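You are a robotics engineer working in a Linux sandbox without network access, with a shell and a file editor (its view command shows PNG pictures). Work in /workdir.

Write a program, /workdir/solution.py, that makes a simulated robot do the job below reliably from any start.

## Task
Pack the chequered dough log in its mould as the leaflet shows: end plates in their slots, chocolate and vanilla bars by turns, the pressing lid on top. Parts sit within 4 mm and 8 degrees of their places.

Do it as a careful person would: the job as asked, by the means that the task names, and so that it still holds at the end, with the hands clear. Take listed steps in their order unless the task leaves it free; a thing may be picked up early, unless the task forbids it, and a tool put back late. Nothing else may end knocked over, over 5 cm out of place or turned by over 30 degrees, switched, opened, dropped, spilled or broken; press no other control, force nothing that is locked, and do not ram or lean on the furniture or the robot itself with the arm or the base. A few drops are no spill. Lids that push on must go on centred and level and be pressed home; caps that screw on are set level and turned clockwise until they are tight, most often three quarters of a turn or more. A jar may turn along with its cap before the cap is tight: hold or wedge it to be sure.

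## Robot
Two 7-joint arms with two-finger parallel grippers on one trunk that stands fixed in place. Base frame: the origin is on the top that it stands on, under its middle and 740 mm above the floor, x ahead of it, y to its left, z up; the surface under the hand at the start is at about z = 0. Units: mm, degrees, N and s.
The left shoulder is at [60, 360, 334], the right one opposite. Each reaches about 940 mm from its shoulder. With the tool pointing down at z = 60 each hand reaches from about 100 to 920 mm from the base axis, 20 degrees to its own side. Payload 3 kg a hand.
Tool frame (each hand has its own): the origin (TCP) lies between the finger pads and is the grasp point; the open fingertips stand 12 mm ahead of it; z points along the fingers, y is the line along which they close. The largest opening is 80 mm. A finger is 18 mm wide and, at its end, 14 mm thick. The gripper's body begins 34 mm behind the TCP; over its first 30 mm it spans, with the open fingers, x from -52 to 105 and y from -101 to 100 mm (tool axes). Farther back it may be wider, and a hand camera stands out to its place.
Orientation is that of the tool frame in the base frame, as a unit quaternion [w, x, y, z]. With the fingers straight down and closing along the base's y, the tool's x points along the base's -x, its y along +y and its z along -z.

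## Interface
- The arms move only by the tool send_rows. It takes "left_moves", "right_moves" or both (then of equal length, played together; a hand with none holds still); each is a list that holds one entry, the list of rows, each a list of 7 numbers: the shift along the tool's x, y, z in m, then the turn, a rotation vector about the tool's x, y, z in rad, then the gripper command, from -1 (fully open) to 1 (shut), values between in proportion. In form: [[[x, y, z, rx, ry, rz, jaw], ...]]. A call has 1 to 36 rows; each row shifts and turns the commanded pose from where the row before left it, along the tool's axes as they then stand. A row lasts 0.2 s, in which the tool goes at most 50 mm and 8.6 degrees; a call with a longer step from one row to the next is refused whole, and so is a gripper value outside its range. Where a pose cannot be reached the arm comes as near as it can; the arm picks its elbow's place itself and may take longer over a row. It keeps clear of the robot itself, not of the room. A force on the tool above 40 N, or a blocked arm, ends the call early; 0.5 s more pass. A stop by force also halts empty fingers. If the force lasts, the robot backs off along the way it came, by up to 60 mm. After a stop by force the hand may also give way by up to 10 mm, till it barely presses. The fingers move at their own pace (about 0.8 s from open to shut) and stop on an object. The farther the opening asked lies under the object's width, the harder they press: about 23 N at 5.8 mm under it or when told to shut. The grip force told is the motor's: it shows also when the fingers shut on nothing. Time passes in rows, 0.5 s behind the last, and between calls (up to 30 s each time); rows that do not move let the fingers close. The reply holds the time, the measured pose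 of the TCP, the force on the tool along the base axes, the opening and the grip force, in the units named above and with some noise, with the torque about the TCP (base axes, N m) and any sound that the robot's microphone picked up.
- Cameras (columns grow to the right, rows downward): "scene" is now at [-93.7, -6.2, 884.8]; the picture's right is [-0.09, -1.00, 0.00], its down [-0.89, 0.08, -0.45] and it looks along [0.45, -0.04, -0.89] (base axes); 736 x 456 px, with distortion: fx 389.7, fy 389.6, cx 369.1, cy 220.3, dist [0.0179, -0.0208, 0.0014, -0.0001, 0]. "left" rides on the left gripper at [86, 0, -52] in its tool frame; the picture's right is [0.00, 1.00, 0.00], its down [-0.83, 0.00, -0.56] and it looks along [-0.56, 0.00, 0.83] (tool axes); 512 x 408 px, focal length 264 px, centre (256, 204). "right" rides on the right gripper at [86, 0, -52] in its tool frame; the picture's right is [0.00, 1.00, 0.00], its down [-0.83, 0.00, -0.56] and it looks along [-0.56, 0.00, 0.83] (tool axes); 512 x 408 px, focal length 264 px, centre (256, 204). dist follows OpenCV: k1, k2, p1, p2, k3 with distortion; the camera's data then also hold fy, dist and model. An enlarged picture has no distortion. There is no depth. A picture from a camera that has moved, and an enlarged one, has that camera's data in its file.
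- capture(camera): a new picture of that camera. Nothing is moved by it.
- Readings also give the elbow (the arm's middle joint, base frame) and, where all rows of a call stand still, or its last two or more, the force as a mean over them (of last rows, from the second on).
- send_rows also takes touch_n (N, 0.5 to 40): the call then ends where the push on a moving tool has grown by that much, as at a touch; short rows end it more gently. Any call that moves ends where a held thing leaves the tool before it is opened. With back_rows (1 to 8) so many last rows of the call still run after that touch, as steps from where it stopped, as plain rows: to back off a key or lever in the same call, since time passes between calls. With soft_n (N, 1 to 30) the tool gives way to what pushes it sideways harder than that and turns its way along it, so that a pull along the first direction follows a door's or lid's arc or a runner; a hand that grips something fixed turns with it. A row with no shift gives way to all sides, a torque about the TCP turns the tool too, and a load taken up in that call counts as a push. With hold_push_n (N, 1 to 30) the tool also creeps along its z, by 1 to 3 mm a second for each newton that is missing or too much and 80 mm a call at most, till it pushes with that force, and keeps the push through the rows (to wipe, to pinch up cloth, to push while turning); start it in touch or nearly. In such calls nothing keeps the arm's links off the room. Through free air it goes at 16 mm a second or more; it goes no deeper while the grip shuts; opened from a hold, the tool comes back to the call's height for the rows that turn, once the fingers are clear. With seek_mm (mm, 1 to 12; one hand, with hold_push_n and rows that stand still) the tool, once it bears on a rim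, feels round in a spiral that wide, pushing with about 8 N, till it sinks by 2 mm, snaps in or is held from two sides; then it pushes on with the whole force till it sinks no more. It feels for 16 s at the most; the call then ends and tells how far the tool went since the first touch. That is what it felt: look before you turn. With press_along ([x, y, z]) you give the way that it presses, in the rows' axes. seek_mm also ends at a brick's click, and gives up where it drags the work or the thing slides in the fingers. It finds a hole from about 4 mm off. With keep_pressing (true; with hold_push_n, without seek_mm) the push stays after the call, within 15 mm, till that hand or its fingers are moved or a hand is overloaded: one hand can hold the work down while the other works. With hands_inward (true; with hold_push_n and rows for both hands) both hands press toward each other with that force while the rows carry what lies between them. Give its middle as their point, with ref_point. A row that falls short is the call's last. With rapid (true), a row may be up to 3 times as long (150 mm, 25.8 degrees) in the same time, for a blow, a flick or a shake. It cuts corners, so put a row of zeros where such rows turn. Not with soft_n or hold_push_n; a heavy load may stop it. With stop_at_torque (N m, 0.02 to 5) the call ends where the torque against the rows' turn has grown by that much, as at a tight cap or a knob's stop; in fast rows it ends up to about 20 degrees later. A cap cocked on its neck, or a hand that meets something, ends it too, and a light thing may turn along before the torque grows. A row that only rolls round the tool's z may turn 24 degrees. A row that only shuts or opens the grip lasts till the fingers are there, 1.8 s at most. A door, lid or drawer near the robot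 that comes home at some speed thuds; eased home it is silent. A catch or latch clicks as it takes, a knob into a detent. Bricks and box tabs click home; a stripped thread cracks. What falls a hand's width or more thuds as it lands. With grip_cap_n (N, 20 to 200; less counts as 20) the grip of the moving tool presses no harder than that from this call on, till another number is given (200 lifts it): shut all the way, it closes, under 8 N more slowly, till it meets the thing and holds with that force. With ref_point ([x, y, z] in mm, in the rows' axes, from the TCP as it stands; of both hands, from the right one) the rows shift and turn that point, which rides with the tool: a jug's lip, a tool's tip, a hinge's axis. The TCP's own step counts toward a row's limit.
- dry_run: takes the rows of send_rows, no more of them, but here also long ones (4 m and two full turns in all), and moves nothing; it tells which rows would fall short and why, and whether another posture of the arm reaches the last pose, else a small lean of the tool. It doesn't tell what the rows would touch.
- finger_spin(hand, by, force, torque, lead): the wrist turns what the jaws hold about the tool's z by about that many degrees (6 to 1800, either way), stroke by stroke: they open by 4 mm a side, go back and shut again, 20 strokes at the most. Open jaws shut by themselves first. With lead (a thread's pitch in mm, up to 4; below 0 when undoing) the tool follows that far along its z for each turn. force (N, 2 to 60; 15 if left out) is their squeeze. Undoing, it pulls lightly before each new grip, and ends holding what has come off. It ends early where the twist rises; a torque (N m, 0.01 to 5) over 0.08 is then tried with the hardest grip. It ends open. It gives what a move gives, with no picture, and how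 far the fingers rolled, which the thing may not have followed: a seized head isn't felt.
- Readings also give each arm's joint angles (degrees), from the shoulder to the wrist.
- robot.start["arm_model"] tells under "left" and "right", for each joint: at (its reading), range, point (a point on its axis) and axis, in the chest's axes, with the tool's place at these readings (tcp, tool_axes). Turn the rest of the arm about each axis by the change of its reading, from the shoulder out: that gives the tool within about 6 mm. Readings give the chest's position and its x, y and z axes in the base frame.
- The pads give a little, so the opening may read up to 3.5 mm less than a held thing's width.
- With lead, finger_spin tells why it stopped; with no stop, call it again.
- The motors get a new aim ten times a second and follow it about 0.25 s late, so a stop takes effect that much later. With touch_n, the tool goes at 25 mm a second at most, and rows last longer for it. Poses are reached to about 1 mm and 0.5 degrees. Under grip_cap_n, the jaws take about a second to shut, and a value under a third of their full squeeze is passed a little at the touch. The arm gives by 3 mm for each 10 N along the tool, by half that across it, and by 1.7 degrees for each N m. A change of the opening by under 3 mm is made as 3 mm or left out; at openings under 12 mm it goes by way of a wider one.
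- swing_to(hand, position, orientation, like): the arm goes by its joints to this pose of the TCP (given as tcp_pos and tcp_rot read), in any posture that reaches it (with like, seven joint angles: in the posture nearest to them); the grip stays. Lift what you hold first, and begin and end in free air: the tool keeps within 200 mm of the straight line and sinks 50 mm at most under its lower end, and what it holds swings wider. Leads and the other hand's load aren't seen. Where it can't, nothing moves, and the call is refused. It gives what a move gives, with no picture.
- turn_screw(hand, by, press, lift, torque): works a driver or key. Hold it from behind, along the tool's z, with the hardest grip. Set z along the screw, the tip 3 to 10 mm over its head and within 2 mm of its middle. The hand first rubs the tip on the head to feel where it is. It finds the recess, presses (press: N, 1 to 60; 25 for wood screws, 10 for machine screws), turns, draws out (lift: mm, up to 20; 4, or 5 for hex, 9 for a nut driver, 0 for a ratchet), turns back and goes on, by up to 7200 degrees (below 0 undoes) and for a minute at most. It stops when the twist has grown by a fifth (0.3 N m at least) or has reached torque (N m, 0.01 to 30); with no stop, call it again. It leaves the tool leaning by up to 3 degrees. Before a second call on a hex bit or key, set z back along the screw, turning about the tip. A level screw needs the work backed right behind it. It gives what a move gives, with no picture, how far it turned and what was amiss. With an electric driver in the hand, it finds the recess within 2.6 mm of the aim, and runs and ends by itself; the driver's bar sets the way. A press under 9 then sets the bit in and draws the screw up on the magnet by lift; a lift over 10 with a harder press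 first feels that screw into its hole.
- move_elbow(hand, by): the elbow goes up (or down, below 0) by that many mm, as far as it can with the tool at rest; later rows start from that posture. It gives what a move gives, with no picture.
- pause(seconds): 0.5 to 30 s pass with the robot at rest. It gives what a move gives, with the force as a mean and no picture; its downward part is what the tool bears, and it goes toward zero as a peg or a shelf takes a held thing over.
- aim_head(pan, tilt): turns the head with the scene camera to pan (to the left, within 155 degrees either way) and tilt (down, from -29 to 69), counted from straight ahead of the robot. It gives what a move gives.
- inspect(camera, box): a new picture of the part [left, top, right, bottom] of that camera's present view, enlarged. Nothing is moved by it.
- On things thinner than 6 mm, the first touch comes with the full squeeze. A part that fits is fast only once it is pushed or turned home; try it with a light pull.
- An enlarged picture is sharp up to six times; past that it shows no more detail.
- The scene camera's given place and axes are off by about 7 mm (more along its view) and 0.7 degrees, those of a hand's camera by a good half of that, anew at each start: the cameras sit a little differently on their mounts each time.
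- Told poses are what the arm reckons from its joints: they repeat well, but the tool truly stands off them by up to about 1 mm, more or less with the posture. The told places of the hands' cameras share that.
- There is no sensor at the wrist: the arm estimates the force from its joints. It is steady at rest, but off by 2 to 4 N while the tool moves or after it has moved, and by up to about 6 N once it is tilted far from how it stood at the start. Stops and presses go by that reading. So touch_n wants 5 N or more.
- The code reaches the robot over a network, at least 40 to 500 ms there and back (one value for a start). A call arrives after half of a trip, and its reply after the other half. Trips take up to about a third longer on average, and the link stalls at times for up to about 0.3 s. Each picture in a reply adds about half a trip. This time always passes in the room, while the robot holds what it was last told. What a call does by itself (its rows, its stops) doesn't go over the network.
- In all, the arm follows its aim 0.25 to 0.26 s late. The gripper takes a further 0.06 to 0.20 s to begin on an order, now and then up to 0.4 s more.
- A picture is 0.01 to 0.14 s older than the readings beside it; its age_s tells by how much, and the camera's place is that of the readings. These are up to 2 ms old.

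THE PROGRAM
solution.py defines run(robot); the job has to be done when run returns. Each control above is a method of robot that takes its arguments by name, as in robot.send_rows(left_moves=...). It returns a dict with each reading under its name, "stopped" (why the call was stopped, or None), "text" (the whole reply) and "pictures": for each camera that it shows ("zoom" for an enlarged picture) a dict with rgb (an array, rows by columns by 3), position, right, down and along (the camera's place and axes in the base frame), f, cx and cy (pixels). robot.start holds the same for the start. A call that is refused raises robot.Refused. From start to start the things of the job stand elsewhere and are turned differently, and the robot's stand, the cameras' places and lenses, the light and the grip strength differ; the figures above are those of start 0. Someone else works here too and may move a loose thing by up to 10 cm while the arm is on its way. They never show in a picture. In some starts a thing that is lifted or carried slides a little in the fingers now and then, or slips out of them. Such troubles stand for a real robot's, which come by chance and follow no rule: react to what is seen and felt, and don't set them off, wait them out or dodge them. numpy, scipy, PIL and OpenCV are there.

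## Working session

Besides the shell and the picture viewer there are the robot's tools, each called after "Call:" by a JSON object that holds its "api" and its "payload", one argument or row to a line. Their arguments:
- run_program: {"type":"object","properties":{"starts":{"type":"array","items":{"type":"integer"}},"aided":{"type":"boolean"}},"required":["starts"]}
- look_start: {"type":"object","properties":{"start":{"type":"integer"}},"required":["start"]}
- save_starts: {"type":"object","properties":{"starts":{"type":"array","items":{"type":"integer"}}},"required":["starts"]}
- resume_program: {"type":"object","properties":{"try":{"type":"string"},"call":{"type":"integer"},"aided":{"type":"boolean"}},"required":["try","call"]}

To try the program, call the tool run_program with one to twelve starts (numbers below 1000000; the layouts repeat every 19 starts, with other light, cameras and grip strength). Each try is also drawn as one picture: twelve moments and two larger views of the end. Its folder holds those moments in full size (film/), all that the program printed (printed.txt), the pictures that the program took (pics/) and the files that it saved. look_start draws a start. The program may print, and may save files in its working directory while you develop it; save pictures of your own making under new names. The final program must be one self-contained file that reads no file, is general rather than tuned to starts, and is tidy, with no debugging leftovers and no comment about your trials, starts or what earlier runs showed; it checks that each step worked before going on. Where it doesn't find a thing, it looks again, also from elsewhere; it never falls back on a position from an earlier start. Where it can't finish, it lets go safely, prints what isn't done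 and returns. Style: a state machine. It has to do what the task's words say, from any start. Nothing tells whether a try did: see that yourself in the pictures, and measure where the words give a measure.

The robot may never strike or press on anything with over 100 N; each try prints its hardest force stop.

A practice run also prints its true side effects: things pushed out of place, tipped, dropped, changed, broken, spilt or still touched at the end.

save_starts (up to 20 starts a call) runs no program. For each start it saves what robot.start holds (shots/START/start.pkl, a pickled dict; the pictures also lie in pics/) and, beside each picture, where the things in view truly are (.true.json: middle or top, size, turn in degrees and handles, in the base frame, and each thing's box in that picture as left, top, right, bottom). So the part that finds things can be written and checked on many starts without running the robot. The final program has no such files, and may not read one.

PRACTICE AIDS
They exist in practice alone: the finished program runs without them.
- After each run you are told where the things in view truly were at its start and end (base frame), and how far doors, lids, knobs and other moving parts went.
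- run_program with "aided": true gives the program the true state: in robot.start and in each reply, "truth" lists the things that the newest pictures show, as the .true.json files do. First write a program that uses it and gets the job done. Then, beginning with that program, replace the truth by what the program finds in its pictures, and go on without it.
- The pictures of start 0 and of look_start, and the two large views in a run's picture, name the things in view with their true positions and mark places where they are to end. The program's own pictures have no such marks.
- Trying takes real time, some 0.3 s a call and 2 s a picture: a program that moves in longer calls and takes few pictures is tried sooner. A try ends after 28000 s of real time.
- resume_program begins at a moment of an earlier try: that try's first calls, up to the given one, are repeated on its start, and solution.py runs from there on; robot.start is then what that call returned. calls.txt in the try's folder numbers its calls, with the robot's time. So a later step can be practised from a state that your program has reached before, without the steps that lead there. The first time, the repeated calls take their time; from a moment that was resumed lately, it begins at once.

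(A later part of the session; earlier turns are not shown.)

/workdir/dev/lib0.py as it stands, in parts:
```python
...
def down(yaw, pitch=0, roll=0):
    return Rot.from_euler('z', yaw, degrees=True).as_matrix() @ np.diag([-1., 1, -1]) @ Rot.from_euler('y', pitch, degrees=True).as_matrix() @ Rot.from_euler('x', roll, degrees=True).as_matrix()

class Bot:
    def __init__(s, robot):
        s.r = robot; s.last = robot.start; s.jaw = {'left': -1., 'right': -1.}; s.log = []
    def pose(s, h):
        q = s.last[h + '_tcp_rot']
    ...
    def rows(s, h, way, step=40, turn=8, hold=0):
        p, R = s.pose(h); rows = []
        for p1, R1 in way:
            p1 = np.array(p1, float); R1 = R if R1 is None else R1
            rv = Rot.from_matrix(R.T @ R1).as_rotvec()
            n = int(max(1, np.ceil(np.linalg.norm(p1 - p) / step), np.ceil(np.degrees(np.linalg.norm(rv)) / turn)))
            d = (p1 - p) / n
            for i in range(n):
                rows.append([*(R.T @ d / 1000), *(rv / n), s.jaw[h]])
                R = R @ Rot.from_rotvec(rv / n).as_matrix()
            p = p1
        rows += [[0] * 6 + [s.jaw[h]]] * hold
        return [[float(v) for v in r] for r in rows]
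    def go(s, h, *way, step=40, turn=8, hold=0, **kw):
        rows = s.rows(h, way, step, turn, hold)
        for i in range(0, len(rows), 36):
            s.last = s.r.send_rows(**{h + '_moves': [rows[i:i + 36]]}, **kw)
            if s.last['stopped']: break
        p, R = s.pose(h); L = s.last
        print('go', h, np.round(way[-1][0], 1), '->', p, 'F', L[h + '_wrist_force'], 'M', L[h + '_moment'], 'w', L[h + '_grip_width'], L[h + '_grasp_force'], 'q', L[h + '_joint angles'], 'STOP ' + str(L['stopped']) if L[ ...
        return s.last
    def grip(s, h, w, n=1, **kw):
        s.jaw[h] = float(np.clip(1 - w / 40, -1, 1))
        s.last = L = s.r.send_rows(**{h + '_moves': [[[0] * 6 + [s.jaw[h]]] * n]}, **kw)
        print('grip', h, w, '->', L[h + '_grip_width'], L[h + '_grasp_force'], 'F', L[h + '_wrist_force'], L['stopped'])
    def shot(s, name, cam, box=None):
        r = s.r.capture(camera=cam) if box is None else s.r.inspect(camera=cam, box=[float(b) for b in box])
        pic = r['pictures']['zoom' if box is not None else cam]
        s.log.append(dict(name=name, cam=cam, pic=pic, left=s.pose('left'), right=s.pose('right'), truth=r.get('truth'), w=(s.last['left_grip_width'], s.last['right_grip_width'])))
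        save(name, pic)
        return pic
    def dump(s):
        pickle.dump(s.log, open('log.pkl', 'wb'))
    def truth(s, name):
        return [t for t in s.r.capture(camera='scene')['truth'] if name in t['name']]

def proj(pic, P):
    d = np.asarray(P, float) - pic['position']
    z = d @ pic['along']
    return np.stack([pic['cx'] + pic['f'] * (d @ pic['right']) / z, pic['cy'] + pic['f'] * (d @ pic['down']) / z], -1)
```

```bash
cd /workdir; cat > dev/tile.py <<'EOF'
import cv2,numpy as np,sys
# usage: tile.py ncols scale files...
n=int(sys.argv[1]); sc=float(sys.argv[2]); ims=[cv2.imread(f) for f in sys.argv[3:]]
ims=[cv2.resize(i,None,fx=sc,fy=sc,interpolation=cv2.INTER_AREA if sc<1 else cv2.INTER_CUBIC) for i in ims]
H=max(i.shape[0] for i in ims); W=max(i.shape[1] for i in ims)
out=np.zeros((H*((len(ims)+n-1)//n),W*n,3),np.uint8)
for k,i in enumerate(ims): out[k//n*H:k//n*H+i.shape[0],k%n*W:k%n*W+i.shape[1]]=i
cv2.imwrite('/workdir/dev/a.png',out); print(out.shape)
EOF
cd runs/004_start0; python3 ../../dev/tile.py 3 1 m0.png m1.png mz2.png g1.png g2.png g4.png
```

```text
(816, 1536, 3)
```

View /workdir/dev/a.png

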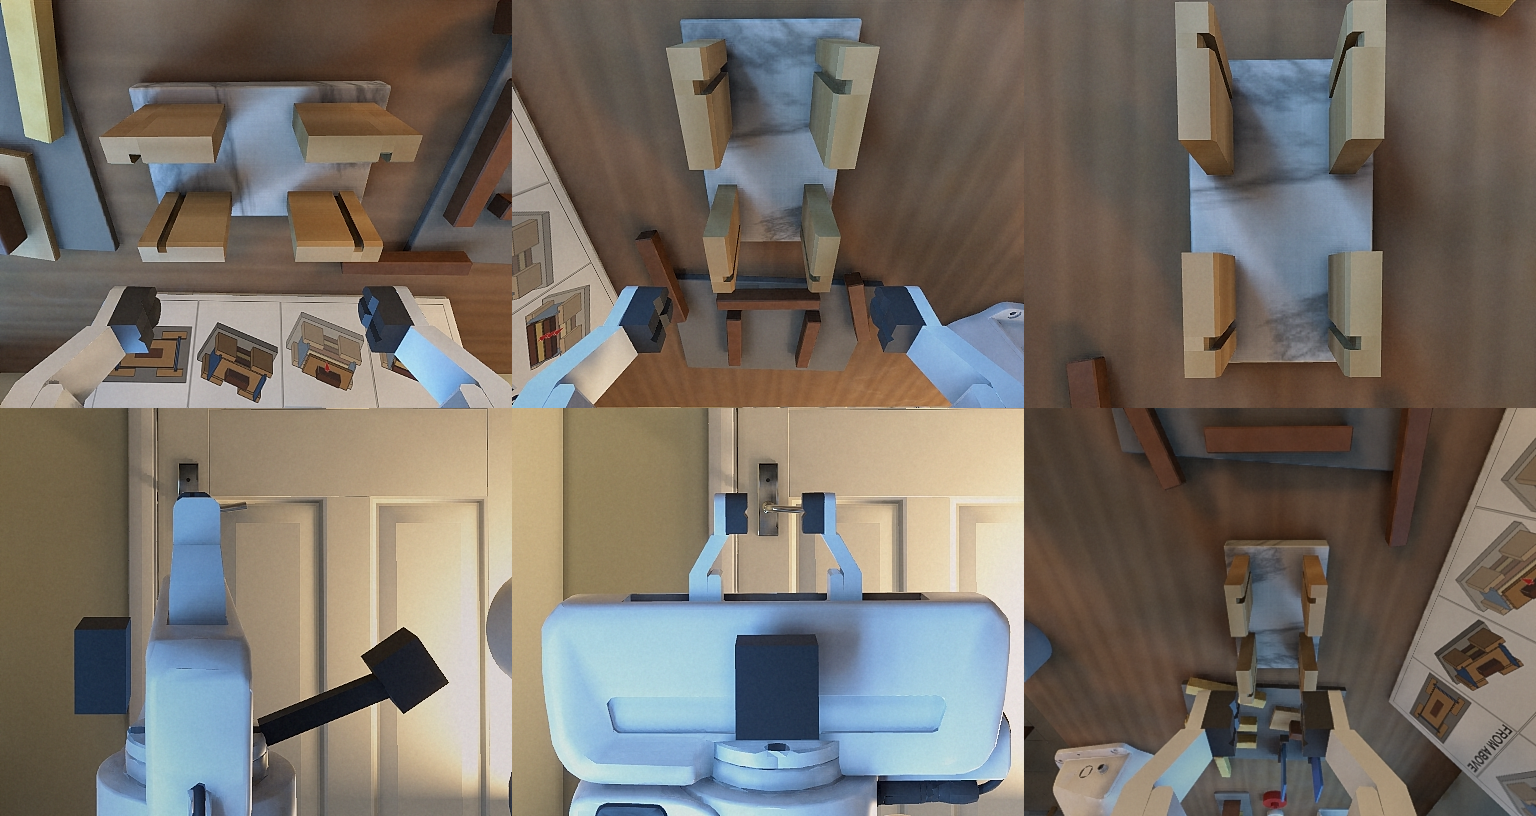

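```bash
cd /workdir; cat > dev/meas.py <<'EOF'
import pickle,numpy as np,cv2
exec(open('/workdir/dev/lib0.py').read())
L={l['name']:l for l in pickle.load(open('runs/004_start0/log.pkl','rb'))}
def ray(pic,u): return pic['along']+pic['right']*(u[0]-pic['cx'])/pic['f']+pic['down']*(u[1]-pic['cy'])/pic['f']
def tool(name,u,axis,val):
    l=L[name];p,R=l['left'];pic=l['pic']
    o=R.T@(pic['position']-p);d=R.T@ray(pic,u)
    return np.round(o+d*(val-o[axis])/d[axis],1)
print(L['g1']['pic']['position'],L['g1']['left'][0])
for n,u,y in [('tip',(197,90),-54),('tipL',(173,110),-54),('tipR',(220,110),-54),('box bottom outer near',(75,219),-16),('box bottom inner near',(128,219),-16),('box top outer',(75,305),-16),('cam low',(404,220),12),('cam low near',(400,228),-12),('cam inner',(362,254),-12),('cam outer',(448,272),-12),('cam top',(405,304),-12),('stalk',(259,312),-5),('bodyL',(148,250),-95),('bodyR',(251,262),-95),('bodybotL',(157,232),-92),('bodybotR',(240,232),-92)]:
    print(n,tool('g1',u,1,y))
for n,u,x in [('tip',(220,86),-9),('tipL out',(203,87),-9),('tip in',(235,87),-9),('pad top',(235,125),-9),('knee',(203,125),-9),('finger base out',(179,168),-10),('box',(224,235),-52),('box',(306,235),-52),('box far',(226,227),-31),('box top',(306,331),-52),('body bot',(150,193),-18),('body L',(31,220),-20),('body R',(497,220),-20)]:
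    print(n,tool('g2',u,0,x))
EOF
python3 dev/meas.py; cd runs/004_start0;  python3 ../../dev/tile.py 2 1.5 g3.png mz1.png
```

```text
[ 369.8 -222.5  209.7] [369.8 150.6 230.3]
tip [  3.  -54.   11.9]
tipL [ -6.1 -54.    4.3]
tipR [ 11.7 -54.    4.3]
box bottom outer near [-48.  -16.  -43.7]
box bottom inner near [-25.6 -16.  -43.6]
box top outer [-47.8 -16.  -79.9]
cam low [ 98.5  12.  -48.6]
cam low near [ 90.6 -12.  -47.8]
cam inner [ 74.3 -12.  -59. ]
cam outer [111.  -12.  -66.5]
cam top [ 92.6 -12.  -80.2]
stalk [ 30.9  -5.  -85.7]
bodyL [-13.6 -95.  -39.9]
bodyR [ 20.3 -95.  -43.8]
bodybotL [-10.8 -92.  -34.6]
bodybotR [ 16.9 -92.  -34.5]
tip [-9.  15.7 11.8]
tipL out [-9.  23.  11.4]
tip in [-9.   9.2 11.4]
pad top [-9.   9.2 -5. ]
knee [-9. 23. -5.]
finger base out [-10.   33.3 -23.5]
box [-52.   12.4 -43.9]
box [-52.  -18.8 -43.9]
box far [-31.   12.3 -44.8]
box top [-52.  -18.7 -80.2]
body bot [-18.   44.8 -33. ]
body L [-20.   94.4 -44. ]
body R [ -20.  -100.6  -44. ]
(612, 1536, 3)
```

View /workdir/dev/a.png

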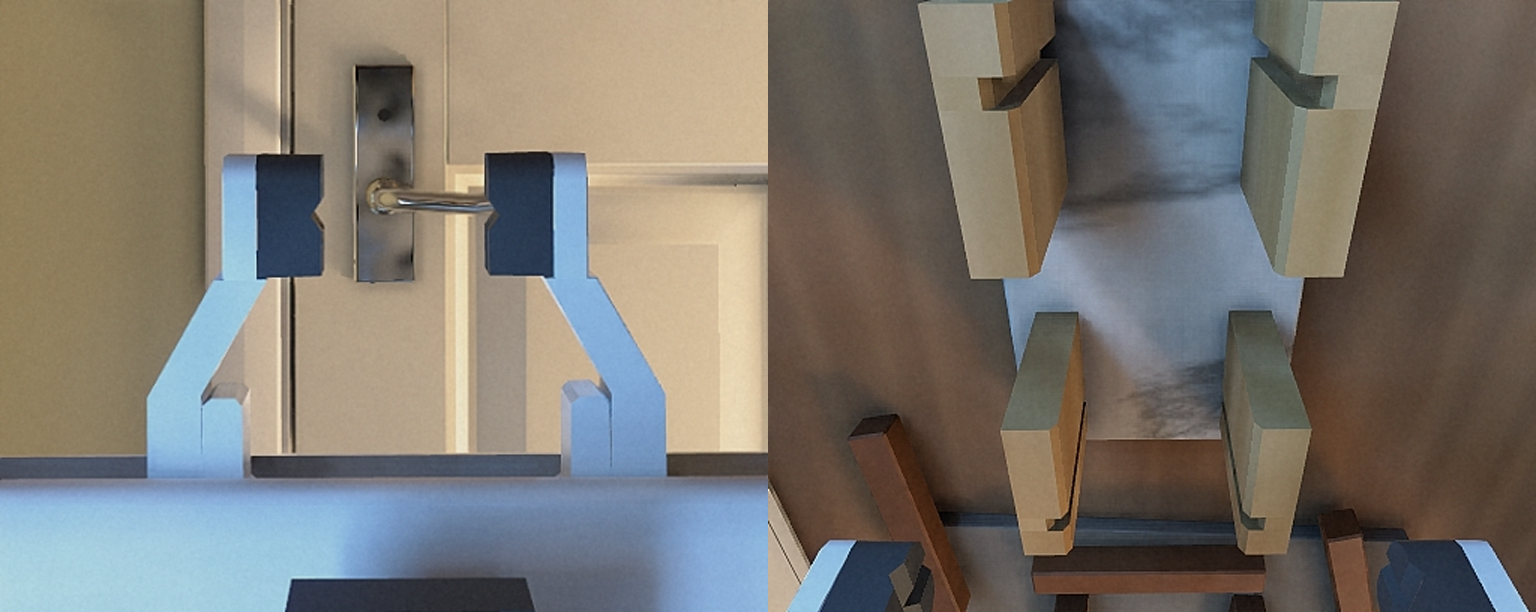

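```bash
cd /workdir; python3 - <<'EOF'
import pickle,numpy as np
from scipy.spatial.transform import Rotation as Rot
np.set_printoptions(precision=3,suppress=True,linewidth=200)
for s in range(19):
    d=pickle.load(open(f'shots/{s}/start.pkl','rb'))
    o=[]
    for h in('left','right'):
        q=d[h+'_tcp_rot'];R=Rot.from_quat([*q[1:],q[0]]).as_matrix();p=d['pictures'][h]
        o+=[np.round(R.T@(p['position']-d[h+'_tcp_pos']),1),np.round(R.T@p['along'],2),p['f'],p['rgb'].shape[:2],p.get('dist')]
    p=d['pictures']['scene']
    print(s,*o,'|',p['position'],p['f'],p['rgb'].shape[:2],p.get('model'),d['head pan, tilt'],d['left_tcp_pos'],d['right_tcp_pos'])
EOF
cat > dev/e2.py <<'EOF'
def box_at(pic, P, half):
    u = proj(pic, P); return (u[0]-half, u[1]-half*0.8, u[0]+half, u[1]+half*0.8)
def aim(T, R, dist):
    T = np.array(T, float)
    return T - R @ (np.array([86, 0, -52]) + dist * np.array([-.56, 0, .83])), R
def run(robot):
    b = Bot(robot)
    b.go('left', ([400, 420, 300], down(0)))
    b.go('right', ([420, -250, 358], down(0)))
    M = [370, 50, 60]
    def views(h, tag, T, lst, half, **kw):
        for i, (yaw, pitch, d) in enumerate(lst):
            b.go(h, aim(T, down(yaw, pitch), d), hold=1)
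            b.shot('%s%d' % (tag, i), h, (256-half, 204-half*.8, 256+half, 204+half*.8))
    views('right', 'mr', M, [(0, 0, 250), (90, 0, 250), (90, 30, 250), (45, 10, 250), (130, 0, 250), (0, 30, 270), (90, -20, 260)], 125)
    views('right', 'pl', [409, -263, 50], [(90, 0, 230), (45, 0, 230), (0, 0, 230), (90, 30, 230), (90, -20, 230)], 110)
    views('right', 'li', [418, -175, 25], [(90, 0, 230), (45, 0, 230), (0, 0, 230), (0, 30, 230)], 100)
    views('right', 'va', [274, -172, 19], [(0, 30, 200), (45, 10, 200), (90, 0, 200)], 110)
    b.go('right', ([400, -400, 300], down(0)))
    views('left', 'ml', M, [(0, 0, 250), (-90, 0, 250), (-90, 30, 250), (-45, 10, 250), (-130, 0, 250)], 125)
    views('left', 'ch', [419, 321, 19], [(-90, 0, 200), (-45, 10, 200), (0, 0, 200)], 110)
    b.go('left', ([400, 500, 300], down(0)))
    b.shot('sc', 'scene')
    b.dump()
EOF
cat dev/lib0.py dev/e2.py > solution.py
```

```text
0 [ 87.2  -1.2 -51.6] [-0.56  0.    0.83] 263.6 (408, 512) None [ 86.5  -0.2 -52.5] [-0.56 -0.    0.83] 263.6 (408, 512) None | [-93.7  -6.2 884.8] 389.7 (456, 736) radial [-5.3, 63.4] [586.5, 320.7, 257.2] [610.0, -205.7, 358.4]
1 [ 87.6   0.9 -51.5] [-0.56  0.    0.83] 263.6 (408, 512) None [ 86.7   0.  -52.5] [-0.56  0.    0.83] 263.6 (408, 512) None | [-93.9  -1.7 885.2] 397.7 (456, 736) radial [-1.5, 63.6] [540.6, 171.2, 319.6] [459.2, -289.9, 272.1]
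2 [ 87.4   0.3 -51.5] [-0.56  0.    0.83] 263.6 (408, 512) None [ 86.7  -0.2 -52.7] [-0.56  0.    0.83] 263.6 (408, 512) None | [-88.3  -1.  890.4] 309.0 (456, 736) radial [-0.8, 59.3] [625.3, 150.7, 316.1] [474.1, -301.1, 321.4]
3 [ 88.7   1.6 -50.1] [-0.56 -0.    0.83] 263.6 (408, 512) None [ 86.6   0.3 -52.5] [-0.56  0.    0.83] 263.6 (408, 512) None | [-96.  -16.6 885.2] 326.1 (456, 736) radial [-14.5, 63.6] [586.1, 58.8, 286.2] [393.0, -352.3, 333.2]
4 [ 85.8  -0.7 -51.8] [-0.56 -0.    0.83] 263.6 (408, 512) None [ 86.2  -0.2 -52.4] [-0.56  0.    0.83] 263.6 (408, 512) None | [-92.4  -2.3 886.5] 344.0 (456, 736) radial [-1.9, 62.4] [553.9, 214.2, 362.6] [558.4, -187.9, 325.6]
5 [ 85.7   1.5 -51.5] [-0.56 -0.    0.83] 263.6 (408, 512) None [ 86.5   0.3 -52.4] [-0.56 -0.    0.83] 263.6 (408, 512) None | [-94.5   1.8 884.7] 383.9 (456, 736) radial [1.5, 64.0] [603.6, 248.0, 304.1] [540.3, -155.6, 344.8]
6 [ 87.5   0.6 -51.4] [-0.56 -0.    0.83] 263.6 (408, 512) None [ 86.7   0.1 -52.5] [-0.56 -0.    0.83] 263.6 (408, 512) None | [-93.   -7.  886.4] 355.9 (456, 736) radial [-6.0, 62.6] [518.8, 171.0, 292.9] [572.8, -373.3, 311.9]
7 [ 86.5  -0.9 -51.6] [-0.56  0.    0.83] 263.6 (408, 512) None [ 86.2  -0.5 -52.2] [-0.56  0.    0.83] 263.6 (408, 512) None | [-93.5  12.9 886.8] 394.9 (456, 736) radial [11.0, 62.3] [480.3, 469.5, 272.7] [660.2, -128.1, 279.2]
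8 [ 86.1   1.  -51.4] [-0.56  0.    0.83] 263.6 (408, 512) None [ 86.6   0.  -52.7] [-0.56  0.    0.83] 263.6 (408, 512) None | [-94.9 -16.8 886.3] 376.0 (456, 736) radial [-14.5, 62.7] [643.9, 211.5, 319.8] [464.4, -339.6, 306.7]
9 [ 87.8  -0.6 -51.5] [-0.56 -0.    0.83] 263.6 (408, 512) None [ 86.9  -0.1 -52.6] [-0.56 -0.    0.83] 263.6 (408, 512) None | [-96.2   1.9 883.3] 373.0 (456, 736) radial [1.7, 65.2] [515.7, 339.3, 298.7] [566.0, -223.0, 339.1]
10 [ 87.4  -0.6 -51.6] [-0.56 -0.    0.83] 263.6 (408, 512) None [ 86.5   0.1 -52.6] [-0.56 -0.    0.83] 263.6 (408, 512) None | [-92.9   7.5 886.5] 313.8 (456, 736) radial [6.4, 62.5] [581.2, 325.7, 262.8] [487.4, -175.4, 312.5]
11 [ 85.4   0.5 -51.7] [-0.56 -0.    0.83] 263.6 (408, 512) None [ 86.4   0.  -52.3] [-0.56 -0.    0.83] 263.6 (408, 512) None | [-96.2 -16.6 885.1] 318.3 (456, 736) radial [-14.6, 63.7] [599.7, 141.4, 274.3] [486.6, -247.3, 277.4]
12 [ 85.    0.2 -51.4] [-0.56 -0.    0.83] 263.6 (408, 512) None [ 86.    0.2 -52.8] [-0.56 -0.    0.83] 263.6 (408, 512) None | [-95.5 -15.6 885.5] 395.5 (456, 736) radial [-13.5, 63.4] [652.7, 199.0, 362.9] [537.7, -273.5, 286.3]
13 [ 88.1  -0.9 -51.1] [-0.56  0.    0.83] 263.6 (408, 512) None [ 86.2   0.  -52.4] [-0.56 -0.    0.83] 263.6 (408, 512) None | [-95.    5.4 884.5] 340.8 (456, 736) radial [4.8, 64.2] [546.7, 391.5, 294.3] [567.2, -118.2, 328.2]
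14 [ 87.8   0.3 -51.9] [-0.56 -0.    0.83] 263.6 (408, 512) None [ 86.3  -0.3 -52.6] [-0.56 -0.    0.83] 263.6 (408, 512) None | [-92.6  -0.1 886.4] 348.3 (456, 736) radial [-0.1, 62.6] [603.0, 159.7, 263.4] [536.6, -324.9, 270.1]
15 [ 85.1   0.3 -51.7] [-0.56 -0.    0.83] 263.6 (408, 512) None [ 86.3   0.2 -52.4] [-0.56 -0.    0.83] 263.6 (408, 512) None | [-92.2  15.8 888.4] 351.8 (456, 736) radial [13.2, 60.9] [426.8, 335.8, 365.5] [683.8, -124.6, 352.1]
16 [ 87.4  -0.3 -51.9] [-0.56  0.    0.83] 263.6 (408, 512) None [ 86.5   0.1 -52.5] [-0.56  0.    0.83] 263.6 (408, 512) None | [-96.4   8.3 883.6] 350.6 (456, 736) radial [7.5, 65.0] [489.8, 258.7, 343.1] [545.3, -267.7, 258.8]
17 [ 87.4   1.  -51.4] [-0.56  0.    0.83] 263.6 (408, 512) None [ 86.9   0.2 -52.4] [-0.56 -0.    0.83] 263.6 (408, 512) None | [-92.7   4.6 886.4] 367.3 (456, 736) radial [3.9, 62.5] [557.4, 310.5, 346.0] [612.6, -165.7, 297.3]
18 [ 85.1   0.4 -51.7] [-0.56 -0.    0.83] 263.6 (408, 512) None [ 86.1  -0.1 -52.6] [-0.56 -0.    0.83] 263.6 (408, 512) None | [-93.9  -0.  885.2] 311.4 (456, 736) radial [0.0, 63.6] [571.3, 155.7, 326.2] [542.7, -360.9, 352.5]
```

Call:
{"api": "run_program", "payload": {
  "starts": [0],
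  "aided": true
}}

```text
start 0: the program ran to its end; ended at 75 s after 59 calls; force stops 0; side effects: none; picture: runs/005_start0/film.png
truly, at the start (base frame, mm): chocolate dough bar middle [262.0, 254.0, 19.0], turned -74.0 degrees; vanilla dough bar middle [292.0, -94.0, 19.0], turned -18.0 degrees; chocolate dough bar middle [319.0, 328.0, 19.0], turned -94.0 degrees; vanilla dough bar middle [274.0, -172.0, 19.0], turned -4.0 degrees; chocolate dough bar middle [372.0, 232.0, 19.0], turned -180.0 degrees; vanilla dough bar middle [271.0, -226.0, 19.0], turned -4.0 degrees; chocolate dough bar middle [419.0, 321.0, 19.0], turned -94.0 degrees; vanilla dough bar middle [259.0, -312.0, 19.0], turned 88.0 degrees; chocolate dough bar middle [488.0, 198.0, 18.0], turned 99.0 degrees; end plate middle [379.0, -261.0, 51.0], turned -94.0 degrees; end plate middle [439.0, -265.0, 51.0], turned -94.0 degrees; pressing lid middle [418.0, -175.0, 28.0], turned 167.0 degrees; leaflet middle [656.0, 74.0, 133.0], turned -91.0 degrees; dough bar board middle [369.0, 324.0, 5.0], turned -94.0 degrees; log mould middle [370.0, 50.0, 43.0], turned -90.0 degrees; mould parts board middle [342.0, -203.0, 12.0], turned -94.0 degrees
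truly, at the end (base frame, mm): chocolate dough bar middle [262.0, 254.0, 19.0], turned -74.0 degrees; vanilla dough bar middle [292.0, -94.0, 19.0], turned -18.0 degrees; chocolate dough bar middle [319.0, 328.0, 19.0], turned -94.0 degrees; vanilla dough bar middle [274.0, -172.0, 19.0], turned -4.0 degrees; chocolate dough bar middle [372.0, 232.0, 19.0], turned -180.0 degrees; vanilla dough bar middle [271.0, -226.0, 19.0], turned -4.0 degrees; chocolate dough bar middle [419.0, 321.0, 19.0], turned -94.0 degrees; chocolate dough bar middle [488.0, 198.0, 18.0], turned 99.0 degrees; end plate middle [379.0, -261.0, 51.0], turned -94.0 degrees; end plate middle [439.0, -265.0, 51.0], turned -94.0 degrees; pressing lid middle [418.0, -175.0, 28.0], turned 167.0 degrees; barrel cap middle [360.0, -510.0, 13.0], turned -90.0 degrees; dough bar board middle [369.0, 324.0, 5.0], turned -94.0 degrees; vanilla dough log middle [255.0, -596.0, 42.0], turned -90.0 degrees; mould parts board middle [342.0, -203.0, 12.0], turned -94.0 degrees; press piston middle [360.0, -610.0, 12.0], turned -90.0 degrees
9.5, 14.0, 158.5, 4.8, 30.8, -71.8] 
go right [ 387.7 -205.3  163.9] -> [ 387.6 -205.6  164.3] F [1.4, 0.5, -0.3] M [-0.14, 0.21, -0.09] w 80.0 0.1 q [3.4, -14.2, 24.2, 162.5, 11.3, 30.9, -27.7] 
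go right [ 375.2 -175.   163.9] -> [ 375.7 -175.1  163.5] F [-1.2, -1.8, -1.8] M [0.15, -0.09, -0.01] w 80.0 0.1 q [-0.5, -14.5, 34.0, 161.6, 15.6, 31.7, 19.4] 
go right [ 450.4 -175.   166.7] -> [ 450.6 -175.1  166.6] F [-3.2, -1.6, 1.1] M [0.11, -0.33, -0.31] w 80.0 0.1 q [-6.7, 12.3, 28.2, 129.1, 5.7, 68.3, 19.0] 
go right [ 308.5 -172.   130.7] -> [ 308.7 -172.8  130.6] F [-1.3, -1.2, -0.8] M [0.19, -0.1, -0.38] w 80.0 0.1 q [-2.5, -2.8, 33.0, 154.5, 19.5, 55.7, 15.2] 
go right [ 269.9 -176.1  135.8] -> [ 269.8 -175.5  136. ] F [-1.1, 0.7, -1.3] M [-0.15, -0.03, -0.08] w 80.0 0.0 q [9.7, -21.2, 38.0, 170.1, 20.8, 39.5, -18.1] 
go right [ 274. -198.  133.] -> [ 273.7 -197.6  133.4] F [-1.7, -1.2, -1.6] M [0.04, -0.09, -0.1] w 80.0 0.0 q [-14.7, -51.6, 75.3, 173.7, 70.5, 53.1, -97.0] 
go right [ 400 -400  300] -> [ 399.9 -400.8  299.6] F [-0.4, 0.3, -1.6] M [-0.13, -0.03, -0.1] w 80.0 0.1 q [-68.2, -61.4, 54.3, 153.4, 47.1, 78.6, -46.4] 
go left [316.   50.  215.5] -> [314.9  50.5 214.2] F [0.1, -1.2, 0.0] M [-0.22, -0.11, -0.1] w 80.0 0.1 q [20.8, -16.6, 31.1, 153.7, 12.9, 41.3, 41.1] 
go left [370.  104.  215.5] -> [370.6 103.3 216.1] F [-0.2, -1.4, -3.1] M [-0.21, -0.11, 0.05] w 80.0 0.0 q [28.4, -14.5, 11.7, 153.5, 4.5, 40.9, -53.9] 
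go left [370.   19.  221.7] -> [370.   19.1 221.9] F [0.5, -2.3, -1.4] M [-0.1, 0.13, 0.01] w 80.0 0.0 q [31.3, 8.1, 23.7, 124.5, -20.9, 74.7, -24.1] 
go left [351.5  68.5 222.5] -> [351.8  68.3 221.9] F [1.1, -1.9, -1.5] M [0.0, 0.1, 0.02] w 80.0 0.1 q [26.1, -8.8, 18.8, 144.1, 3.8, 54.6, -2.9] 
go left [404.7  91.4 215.5] -> [404.9  91.8 216.2] F [-0.1, -1.9, -1.4] M [-0.17, -0.02, -0.11] w 80.0 0.1 q [29.9, -8.7, 8.1, 147.6, 1.5, 40.8, -93.3] 
go left [419. 347. 133.] -> [417.9 346.6 132.6] F [-0.1, -1.5, -2.5] M [-0.15, 0.04, 0.0] w 80.0 0.1 q [9.6, -7.6, -8.1, 163.8, -2.1, 23.9, -86.6] 
go left [414.9 325.1 135.8] -> [416.1 324.9 136.3] F [-0.8, -1.4, -0.8] M [-0.4, -0.07, -0.17] w 80.0 0.0 q [5.4, -5.7, 1.8, 158.4, -11.1, 35.7, -28.4] 
go left [393. 321. 133.] -> [392.3 321.7 133.3] F [1.4, -0.8, -1.6] M [-0.14, 0.08, 0.0] w 80.0 0.1 q [3.8, -11.4, 3.2, 168.1, 2.4, 23.2, 4.9] 
go left [400 500 300] -> [400.7 499.1 300.2] F [0.6, -2.8, -2.3] M [0.07, 0.11, 0.07] w 80.0 0.1 q [-10.0, -30.4, -11.9, 153.0, -7.0, 57.3, -16.6]
```

```bash
cd /workdir/runs/005_start0;  python3 ../../dev/tile.py 3 1 pl0.png pl1.png pl3.png li1.png va1.png ch1.png
```

```text
(816, 1536, 3)
```

View /workdir/dev/a.png

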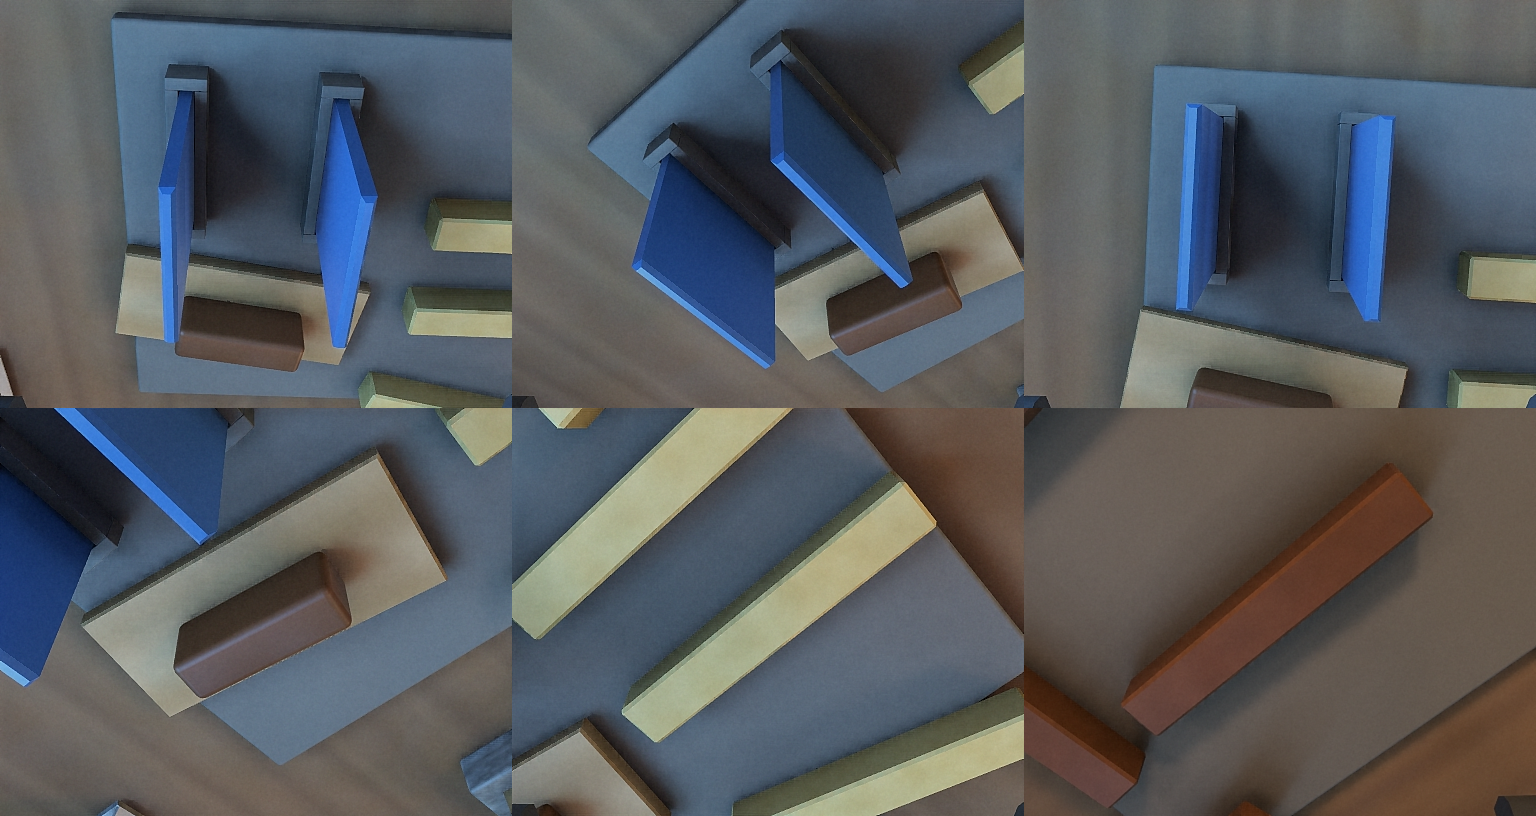

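```bash
cd /workdir; cat > dev/meas2.py <<'EOF'
import pickle,numpy as np,cv2
exec(open('/workdir/dev/lib0.py').read())
from scipy.spatial import ConvexHull
from scipy.optimize import least_squares
np.set_printoptions(precision=2,suppress=True,linewidth=200)
L={l['name']:l for l in pickle.load(open('runs/005_start0/log.pkl','rb'))}
def hull_planes(V):
    eq=ConvexHull(V).equations; out=[]
    for e in eq:
        if not any(np.allclose(e,o,atol=1e-6) for o in out): out.append(e)
    return np.array(out)
def mould(d):
    wi,wo,g,s0,s1,e,dep,cw,ch,H,B=d
    S=[];E=[]
    for sx in(-1,1):
        for sy in(-1,1):
            def P(v,u,z): return [sx*v,sy*u,z]
            def sec(v,i): return [P(v,i,B),P(v,i,H-ch),P(v,i+cw,H),P(v,wo,H),P(v,wo,B)]
            for a,b,i in((g,s0,wi),(s0,s1,wi+dep),(s1,e,wi)):
                A,Bb=sec(a,i),sec(b,i); S.append(np.array(A+Bb))
                for k in range(5): E.append((A[k],Bb[k]))
                if i==wi:
                    for C,full in((A,a==g),(Bb,b==e)):
                        if full:
                            for k in range(5): E.append((C[k],C[(k+1)%5]))
                        else:
                            E+=[(C[0],C[1]),(C[1],C[2]),(C[2],P(abs(C[0][0]),wi+dep+cw,H))]
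    return S,np.array(E,float)
def visible(P,o,planes):
    ok=np.ones(len(P),bool);D=o-P
    for pl in planes:
        a=P@pl[:,:3].T+pl[:,3]+0.05;b=D@pl[:,:3].T
        with np.errstate(all='ignore'): t=-a/b
        lo=np.where(b<0,t,0).max(1).clip(0);hi=np.where(b>0,t,1).min(1).clip(None,1)
        ok&=~(lo<hi)
    return ok
def cam(l,c):
    pic=dict(l['pic']);p,R=l[l['cam']]
    C=np.stack([pic['right'],pic['down'],pic['along']],1)
    C2=C@Rot.from_rotvec(np.radians(c[3:6])).as_matrix()
    pic['position']=pic['position']+C@c[:3];pic['right'],pic['down'],pic['along']=C2.T
    if len(c)>6: pic['f']=pic['f']*(1+c[6]/100)
    return pic
def search(img,u,t,r):
    n=np.stack([-t[:,1],t[:,0]],1);s=np.arange(-r-1,r+1.01,.5)
    G=u[:,None,None]+s[None,:,None,None]*n[:,None,None]+np.arange(-3,3.1,1.5)[None,None,:,None]*t[:,None,None]-OFF
    pr=cv2.remap(img,G[...,0].reshape(len(u),-1).astype('f4'),G[...,1].reshape(len(u),-1).astype('f4'),cv2.INTER_LINEAR,borderMode=cv2.BORDER_REPLICATE).reshape(len(u),len(s),-1,3).mean(2)
    g=np.linalg.norm(pr[:,2:]-pr[:,:-2],axis=2);s=s[1:-1]
    pk=(g[:,1:-1]>=g[:,:-2])&(g[:,1:-1]>g[:,2:])
    sc=np.where(pk,g[:,1:-1]*np.exp(-.5*(s[1:-1]/r)**2*2),0);k=sc.argmax(1)+1;i=np.arange(len(u))
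    a,b,c=g[i,k-1],g[i,k],g[i,k+1]
    off=s[k]+.25*(a-c)/np.minimum(a-2*b+c,-1e-9)
    return u+off[:,None]*n,n,np.where(sc.max(1)>0,b,0)
OFF=0.5
def pose(x):
    return Rot.from_euler('z',x[2],degrees=True).as_matrix(),np.array([x[0],x[1],0])
def samples(E,step=3):
    idx=[];f=[]
    for k,(a,b) in enumerate(E):
        n=max(1,int(np.linalg.norm(a-b)/step))
        idx+=[k]*n;f+=list((np.arange(n)+.5)/n)
    return np.array(idx),np.array(f)[:,None]
def fit(names,x,free,rs,draw=None):
    idx,f=samples(mould(x[10:])[1])
    for r in rs:
        S,E=mould(x[10:]);R,t=pose(x);pl=[hull_planes(s) for s in S]
        P=E[idx,0]*(1-f)+E[idx,1]*f;D=E[idx,1]-E[idx,0];obs=[]
        for nme in names:
            pic=cam(L[nme],x[3:10]);img=cv2.GaussianBlur(np.log(pic['rgb'].astype('f4')+10),(0,0),.7)
            u=proj(pic,P@R.T+t);tt=proj(pic,(P+D*.01)@R.T+t)-u;tt/=np.linalg.norm(tt,axis=1)[:,None]
            ok=visible(P,R.T@(pic['position']-t),pl)&(u>5).all(1)&(u<[507,403]).all(1)
            m,n,g=search(img,u[ok],tt[ok],r);k=g>.04
            obs.append((nme,np.where(ok)[0][k],m[k],n[k]))
        def res(v):
            y=x.copy();y[free]=v;E=mould(y[10:])[1];R,t=pose(y);P=(E[idx,0]*(1-f)+E[idx,1]*f)@R.T+t
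            return np.concatenate([((proj(cam(L[nm],y[3:10]),P[i])-m)*n).sum(1) for nm,i,m,n in obs])
        s=least_squares(res,x[free],loss='cauchy',f_scale=max(.4,r/5));x[free]=s.x
        print(r,x,np.median(np.abs(s.fun)).round(3),len(s.fun))
    if draw:
        for nm,i,m,n in obs:
            pic=cam(L[nm],x[3:10]);im=cv2.resize(pic['rgb'][:,:,::-1],None,fx=2,fy=2,interpolation=cv2.INTER_CUBIC)
            rr=((proj(pic,P[i]@R.T+t)-m)*n).sum(1)
            print(nm,len(i),np.median(np.abs(rr)).round(2),np.linalg.lstsq(n[np.abs(rr)<1.5],rr[np.abs(rr)<1.5],rcond=None)[0])
            for q in proj(pic,P[i]@R.T+t): cv2.circle(im,(int((q[0]*2-.5)*16),int((q[1]*2-.5)*16)),16,(0,255,0),-1,shift=4)
            cv2.imwrite('dev/fit_%s.png'%nm,im)
    return x
if __name__=='__main__':
    for h,names in(('r',['mr%d'%i for i in range(7)]),('l',['ml%d'%i for i in range(5)])):
        x=np.array([370,50,-90, 0,0,0,0,0,0,0, 28.5,42,24,61,68,80,5,3,6,86,16],float)
        x=fit(names,x,list(range(3,9)),[16,10,6])
        x=fit(names,x,list(range(9))+list(range(10,19))+[20],[6,4,3,2,2])
        x=fit(names,x,list(range(21)),[2,2],draw=True)
EOF
time python3 dev/meas2.py
```

```text
16 [370.    50.   -90.    -0.36  -2.89   1.77  -0.42  -0.14   0.18   0.    28.5   42.    24.    61.    68.    80.     5.     3.     6.    86.    16.  ] 2.335 5099
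10 [370.    50.   -90.    -0.73  -3.22   1.02  -0.51  -0.08   0.17   0.    28.5   42.    24.    61.    68.    80.     5.     3.     6.    86.    16.  ] 1.948 5095
6 [370.    50.   -90.    -1.19  -2.13  -0.21  -0.32   0.01   0.13   0.    28.5   42.    24.    61.    68.    80.     5.     3.     6.    86.    16.  ] 1.536 5083
6 [370.54  49.64 -90.01  -1.23  -1.39  11.24  -0.31  -0.06   0.2    0.    26.72  41.65  22.69  58.26  64.01  75.72   4.72   1.84   3.12  86.    23.65] 0.304 5085
4 [370.54  49.64 -90.02  -1.18  -1.4   11.05  -0.31  -0.08   0.21   0.    26.71  41.7   22.7   58.32  64.05  75.79   4.71   1.87   2.94  86.    23.71] 0.281 5119
3 [370.54  49.64 -90.01  -1.18  -1.4   10.99  -0.31  -0.08   0.2    0.    26.7   41.71  22.7   58.32  64.07  75.8    4.71   1.89   2.87  86.    23.69] 0.276 5143
2 [370.54  49.65 -90.01  -1.16  -1.38  10.94  -0.3   -0.08   0.2    0.    26.71  41.72  22.69  58.32  64.07  75.82   4.7    1.9    2.85  86.    23.68] 0.262 5120
2 [370.54  49.65 -90.01  -1.16  -1.38  10.91  -0.3   -0.08   0.2    0.    26.71  41.73  22.7   58.33  64.08  75.82   4.71   1.9    2.86  86.    23.67] 0.262 5120
2 [370.59  49.6  -90.05  -1.24  -1.15  -6.09  -0.25  -0.1    0.23  -0.2   28.61  44.68  24.32  62.5   68.67  81.25   5.03   2.01   3.07  88.04  21.07] 0.233 4509
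2 [370.59  49.6  -90.05  -1.23  -1.17  -6.3   -0.26  -0.1    0.23  -0.21  28.63  44.72  24.34  62.56  68.73  81.33   5.04   2.01   3.08  88.08  21.06] 0.228 4514
mr0 629 0.3 [-0.27 -0.11]
mr1 673 0.27 [-0.21  0.49]
mr2 695 0.36 [ 0.33 -0.15]
mr3 580 0.25 [0.31 0.29]
mr4 586 0.12 [-0.05  0.05]
mr5 691 0.22 [0.25 0.06]
mr6 660 0.17 [-0.05  0.15]
16 [370.    50.   -90.     1.98  -0.38  -0.33   0.     0.26   0.05   0.    28.5   42.    24.    61.    68.    80.     5.     3.     6.    86.    16.  ] 3.132 3536
10 [370.    50.   -90.     2.87  -1.05  -1.64  -0.13   0.17  -0.04   0.    28.5   42.    24.    61.    68.    80.     5.     3.     6.    86.    16.  ] 2.289 3568
6 [370.    50.   -90.     3.9   -0.8   -2.72  -0.05  -0.04  -0.04   0.    28.5   42.    24.    61.    68.    80.     5.     3.     6.    86.    16.  ] 1.614 3422
6 [370.24  48.62 -89.79   3.99   0.65  -0.06  -0.1   -0.04  -0.2    0.    27.97  43.56  23.77  61.1   66.86  79.22   4.87   1.85   3.34  86.    20.38] 0.222 3415
4 [370.23  48.6  -89.88   4.16   0.74   0.13  -0.09  -0.08  -0.12   0.    27.91  43.57  23.75  61.05  66.81  79.17   4.88   1.88   3.22  86.    20.51] 0.172 3575
3 [370.23  48.6  -89.89   4.15   0.73   0.01  -0.1   -0.08  -0.12   0.    27.91  43.59  23.77  61.09  66.84  79.21   4.87   1.91   3.16  86.    20.52] 0.16 3576
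2 [370.24  48.61 -89.9    4.19   0.7   -0.01  -0.1   -0.09  -0.11   0.    27.9   43.6   23.77  61.09  66.84  79.22   4.88   1.92   3.09  86.    20.55] 0.159 3602
2 [370.24  48.61 -89.9    4.2    0.69  -0.07  -0.1   -0.09  -0.11   0.    27.91  43.61  23.78  61.1   66.86  79.23   4.88   1.92   3.09  86.    20.54] 0.16 3604
2 [370.29  48.61 -89.91   4.42   0.8  -13.31  -0.1   -0.08  -0.1   -0.13  29.42  45.94  25.05  64.39  70.45  83.49   5.14   2.     3.26  87.57  18.53] 0.161 3405
2 [370.28  48.61 -89.93   4.47   0.78 -13.28  -0.1   -0.09  -0.08  -0.14  29.42  45.94  25.05  64.4   70.46  83.49   5.14   2.     3.26  87.57  18.55] 0.157 3405
ml0 678 0.15 [-0.04 -0.05]
ml1 715 0.17 [0.06 0.01]
ml2 742 0.18 [ 0.02 -0.02]
ml3 615 0.17 [ 0.1  -0.11]
ml4 655 0.14 [-0.06  0.06]
real	0m4.634s
user	0m7.590s
sys	0m0.182s
```

```bash
cd /workdir; python3 - <<'EOF'
import pickle,numpy as np
np.set_printoptions(precision=3,suppress=True,linewidth=200)
from scipy.spatial.transform import Rotation as Rot
for l in pickle.load(open('runs/005_start0/log.pkl','rb'))[::3]:
    if l['cam']=='scene': continue
    p,R=l[l['cam']];pic=l['pic']
    print(l['name'],R.T@(pic['position']-p),R.T@pic['along'],R.T@pic['right'],pic['f'],pic['cx'],pic['cy'])
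EOF
python3 - <<'EOF'
s=open('/workdir/dev/lib0.py').read()
s=s.replace("s.log = []\n","s.log = []; s.cmd = {h: s.pose(h) for h in ('left', 'right')}\n")
s=s.replace("p, R = s.pose(h); rows = []","p, R = s.cmd[h]; rows = []")
s=s.replace("        rows += [[0] * 6 + [s.jaw[h]]] * hold","        s.cmd[h] = (p, R)\n        rows += [[0] * 6 + [s.jaw[h]]] * hold")
s=s.replace("if s.last['stopped']: break","if s.last['stopped']: s.cmd[h] = s.pose(h); break")
s=s.replace("'->', p, 'F'","'err', np.round(p - way[-1][0], 1), np.round(np.degrees(Rot.from_matrix(R @ s.cmd[h][1].T).as_rotvec()), 2), 't', L['clock'], 'F'")
open('/workdir/dev/lib0.py','w').write(s)
EOF
cat > dev/e3.py <<'EOF'
def run(robot):
    b = Bot(robot)
    h = 'right'
    b.go('left', ([400, 360, 300], down(-45)))
    b.go(h, ([420, -250, 358], down(0)), ([379, -261, 200], down(86)))
    b.go(h, ([379, -261, 200], down(86)), hold=2)
    for d in ([.5, 0, 0], [1, 0, 0], [1.5, 0, 0], [1.5, .5, 0], [1.5, 1, 0], [0, 0, 0]):
        b.go(h, (np.array([379, -261, 200]) + d, down(86)), hold=1)
    b.grip(h, 30)
    b.go(h, ([379, -261, 110], None), ([379, -261, 84], None), step=20)
    b.grip(h, 0)
    b.shot('p0', h)
    b.go(h, ([379, -261, 130], None), step=10)
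    b.go(h, ([379, -261, 200], None), ([370, -14.5, 200], down(0)), hold=2)
    b.shot('p1', h)
    print(b.truth('plate'))
    b.go(h, ([370, -14.5, 166], None), hold=2)
    b.shot('p2', h)
    b.shot('p3', 'scene', (280, 150, 380, 245))
    print(b.truth('plate'))
    for z in (160, 156, 150, 130, 100, 90):
        r = b.go(h, ([370, -14.5, z], None), step=4, touch_n=8)
        if r['stopped']: break
    print(r['text'])
    print(b.truth('plate'))
    b.grip(h, 20)
    b.go(h, ([370, -14.5, 200], None))
    print(b.truth('plate'))
    b.shot('p4', h)
    # a bar
    b.go(h, ([274, -172, 200], down(-4)))
    b.grip(h, 36)
    b.go(h, ([274, -172, 70], None), ([274, -172, 33], None), step=20, hold=1)
    b.shot('b0', h)
    b.grip(h, 17)
    b.grip(h, 14)
    b.grip(h, 0)
    b.go(h, ([274, -172, 60], None), step=10)
    b.shot('b1', h)
    b.go(h, ([274, -172, 150], None), ([370, 50, 150], down(90)), hold=1)
    b.shot('b2', h)
    print(b.truth('vanilla'))
    b.go(h, ([370, 50, 130], None), hold=1)
    for z in (100, 70, 50, 46, 38):
        r = b.go(h, ([370, 50, z], None), step=5, touch_n=6)
        if r['stopped']: break
    b.shot('b3', h)
    b.shot('b4', 'scene', (280, 150, 380, 245))
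    b.grip(h, 24)
    b.go(h, ([370, 50, 150], None))
    b.shot('b5', h)
    print(b.truth('vanilla'))
    b.dump()
EOF
cat dev/lib0.py dev/e3.py > solution.py
```

```text
mr0 [ 86.317  -0.1   -52.583] [-0.562 -0.     0.827] [-0.001  1.    -0.001] 537.8 256.0 204.0
mr3 [ 86.847  -0.168 -52.637] [-0.562 -0.002  0.827] [-0.002  1.     0.002] 537.8 256.0 204.0
mr6 [ 86.251  -0.193 -52.666] [-0.561 -0.002  0.828] [-0.     1.     0.002] 537.8 256.0 204.0
pl2 [ 86.689  -0.253 -52.321] [-0.564 -0.001  0.826] [-0.001  1.     0.   ] 611.1 256.0 204.0
li0 [ 87.026  -0.003 -52.523] [-0.563 -0.001  0.827] [-0.     1.     0.002] 672.2 256.0 204.0
li3 [ 86.662  -0.2   -52.81 ] [-0.562 -0.     0.827] [-0.001  1.    -0.   ] 672.2 256.0 204.0
va2 [ 86.849   0.08  -52.456] [-0.561 -0.001  0.828] [-0.001  1.     0.001] 611.1 256.0 204.0
ml2 [ 85.208  -0.786 -52.353] [-0.562  0.002  0.827] [ 0.     1.    -0.002] 537.8 256.0 204.0
ch0 [ 85.279  -0.815 -51.861] [-0.562  0.002  0.827] [ 0.001  1.    -0.001] 611.1 256.0 204.0
```

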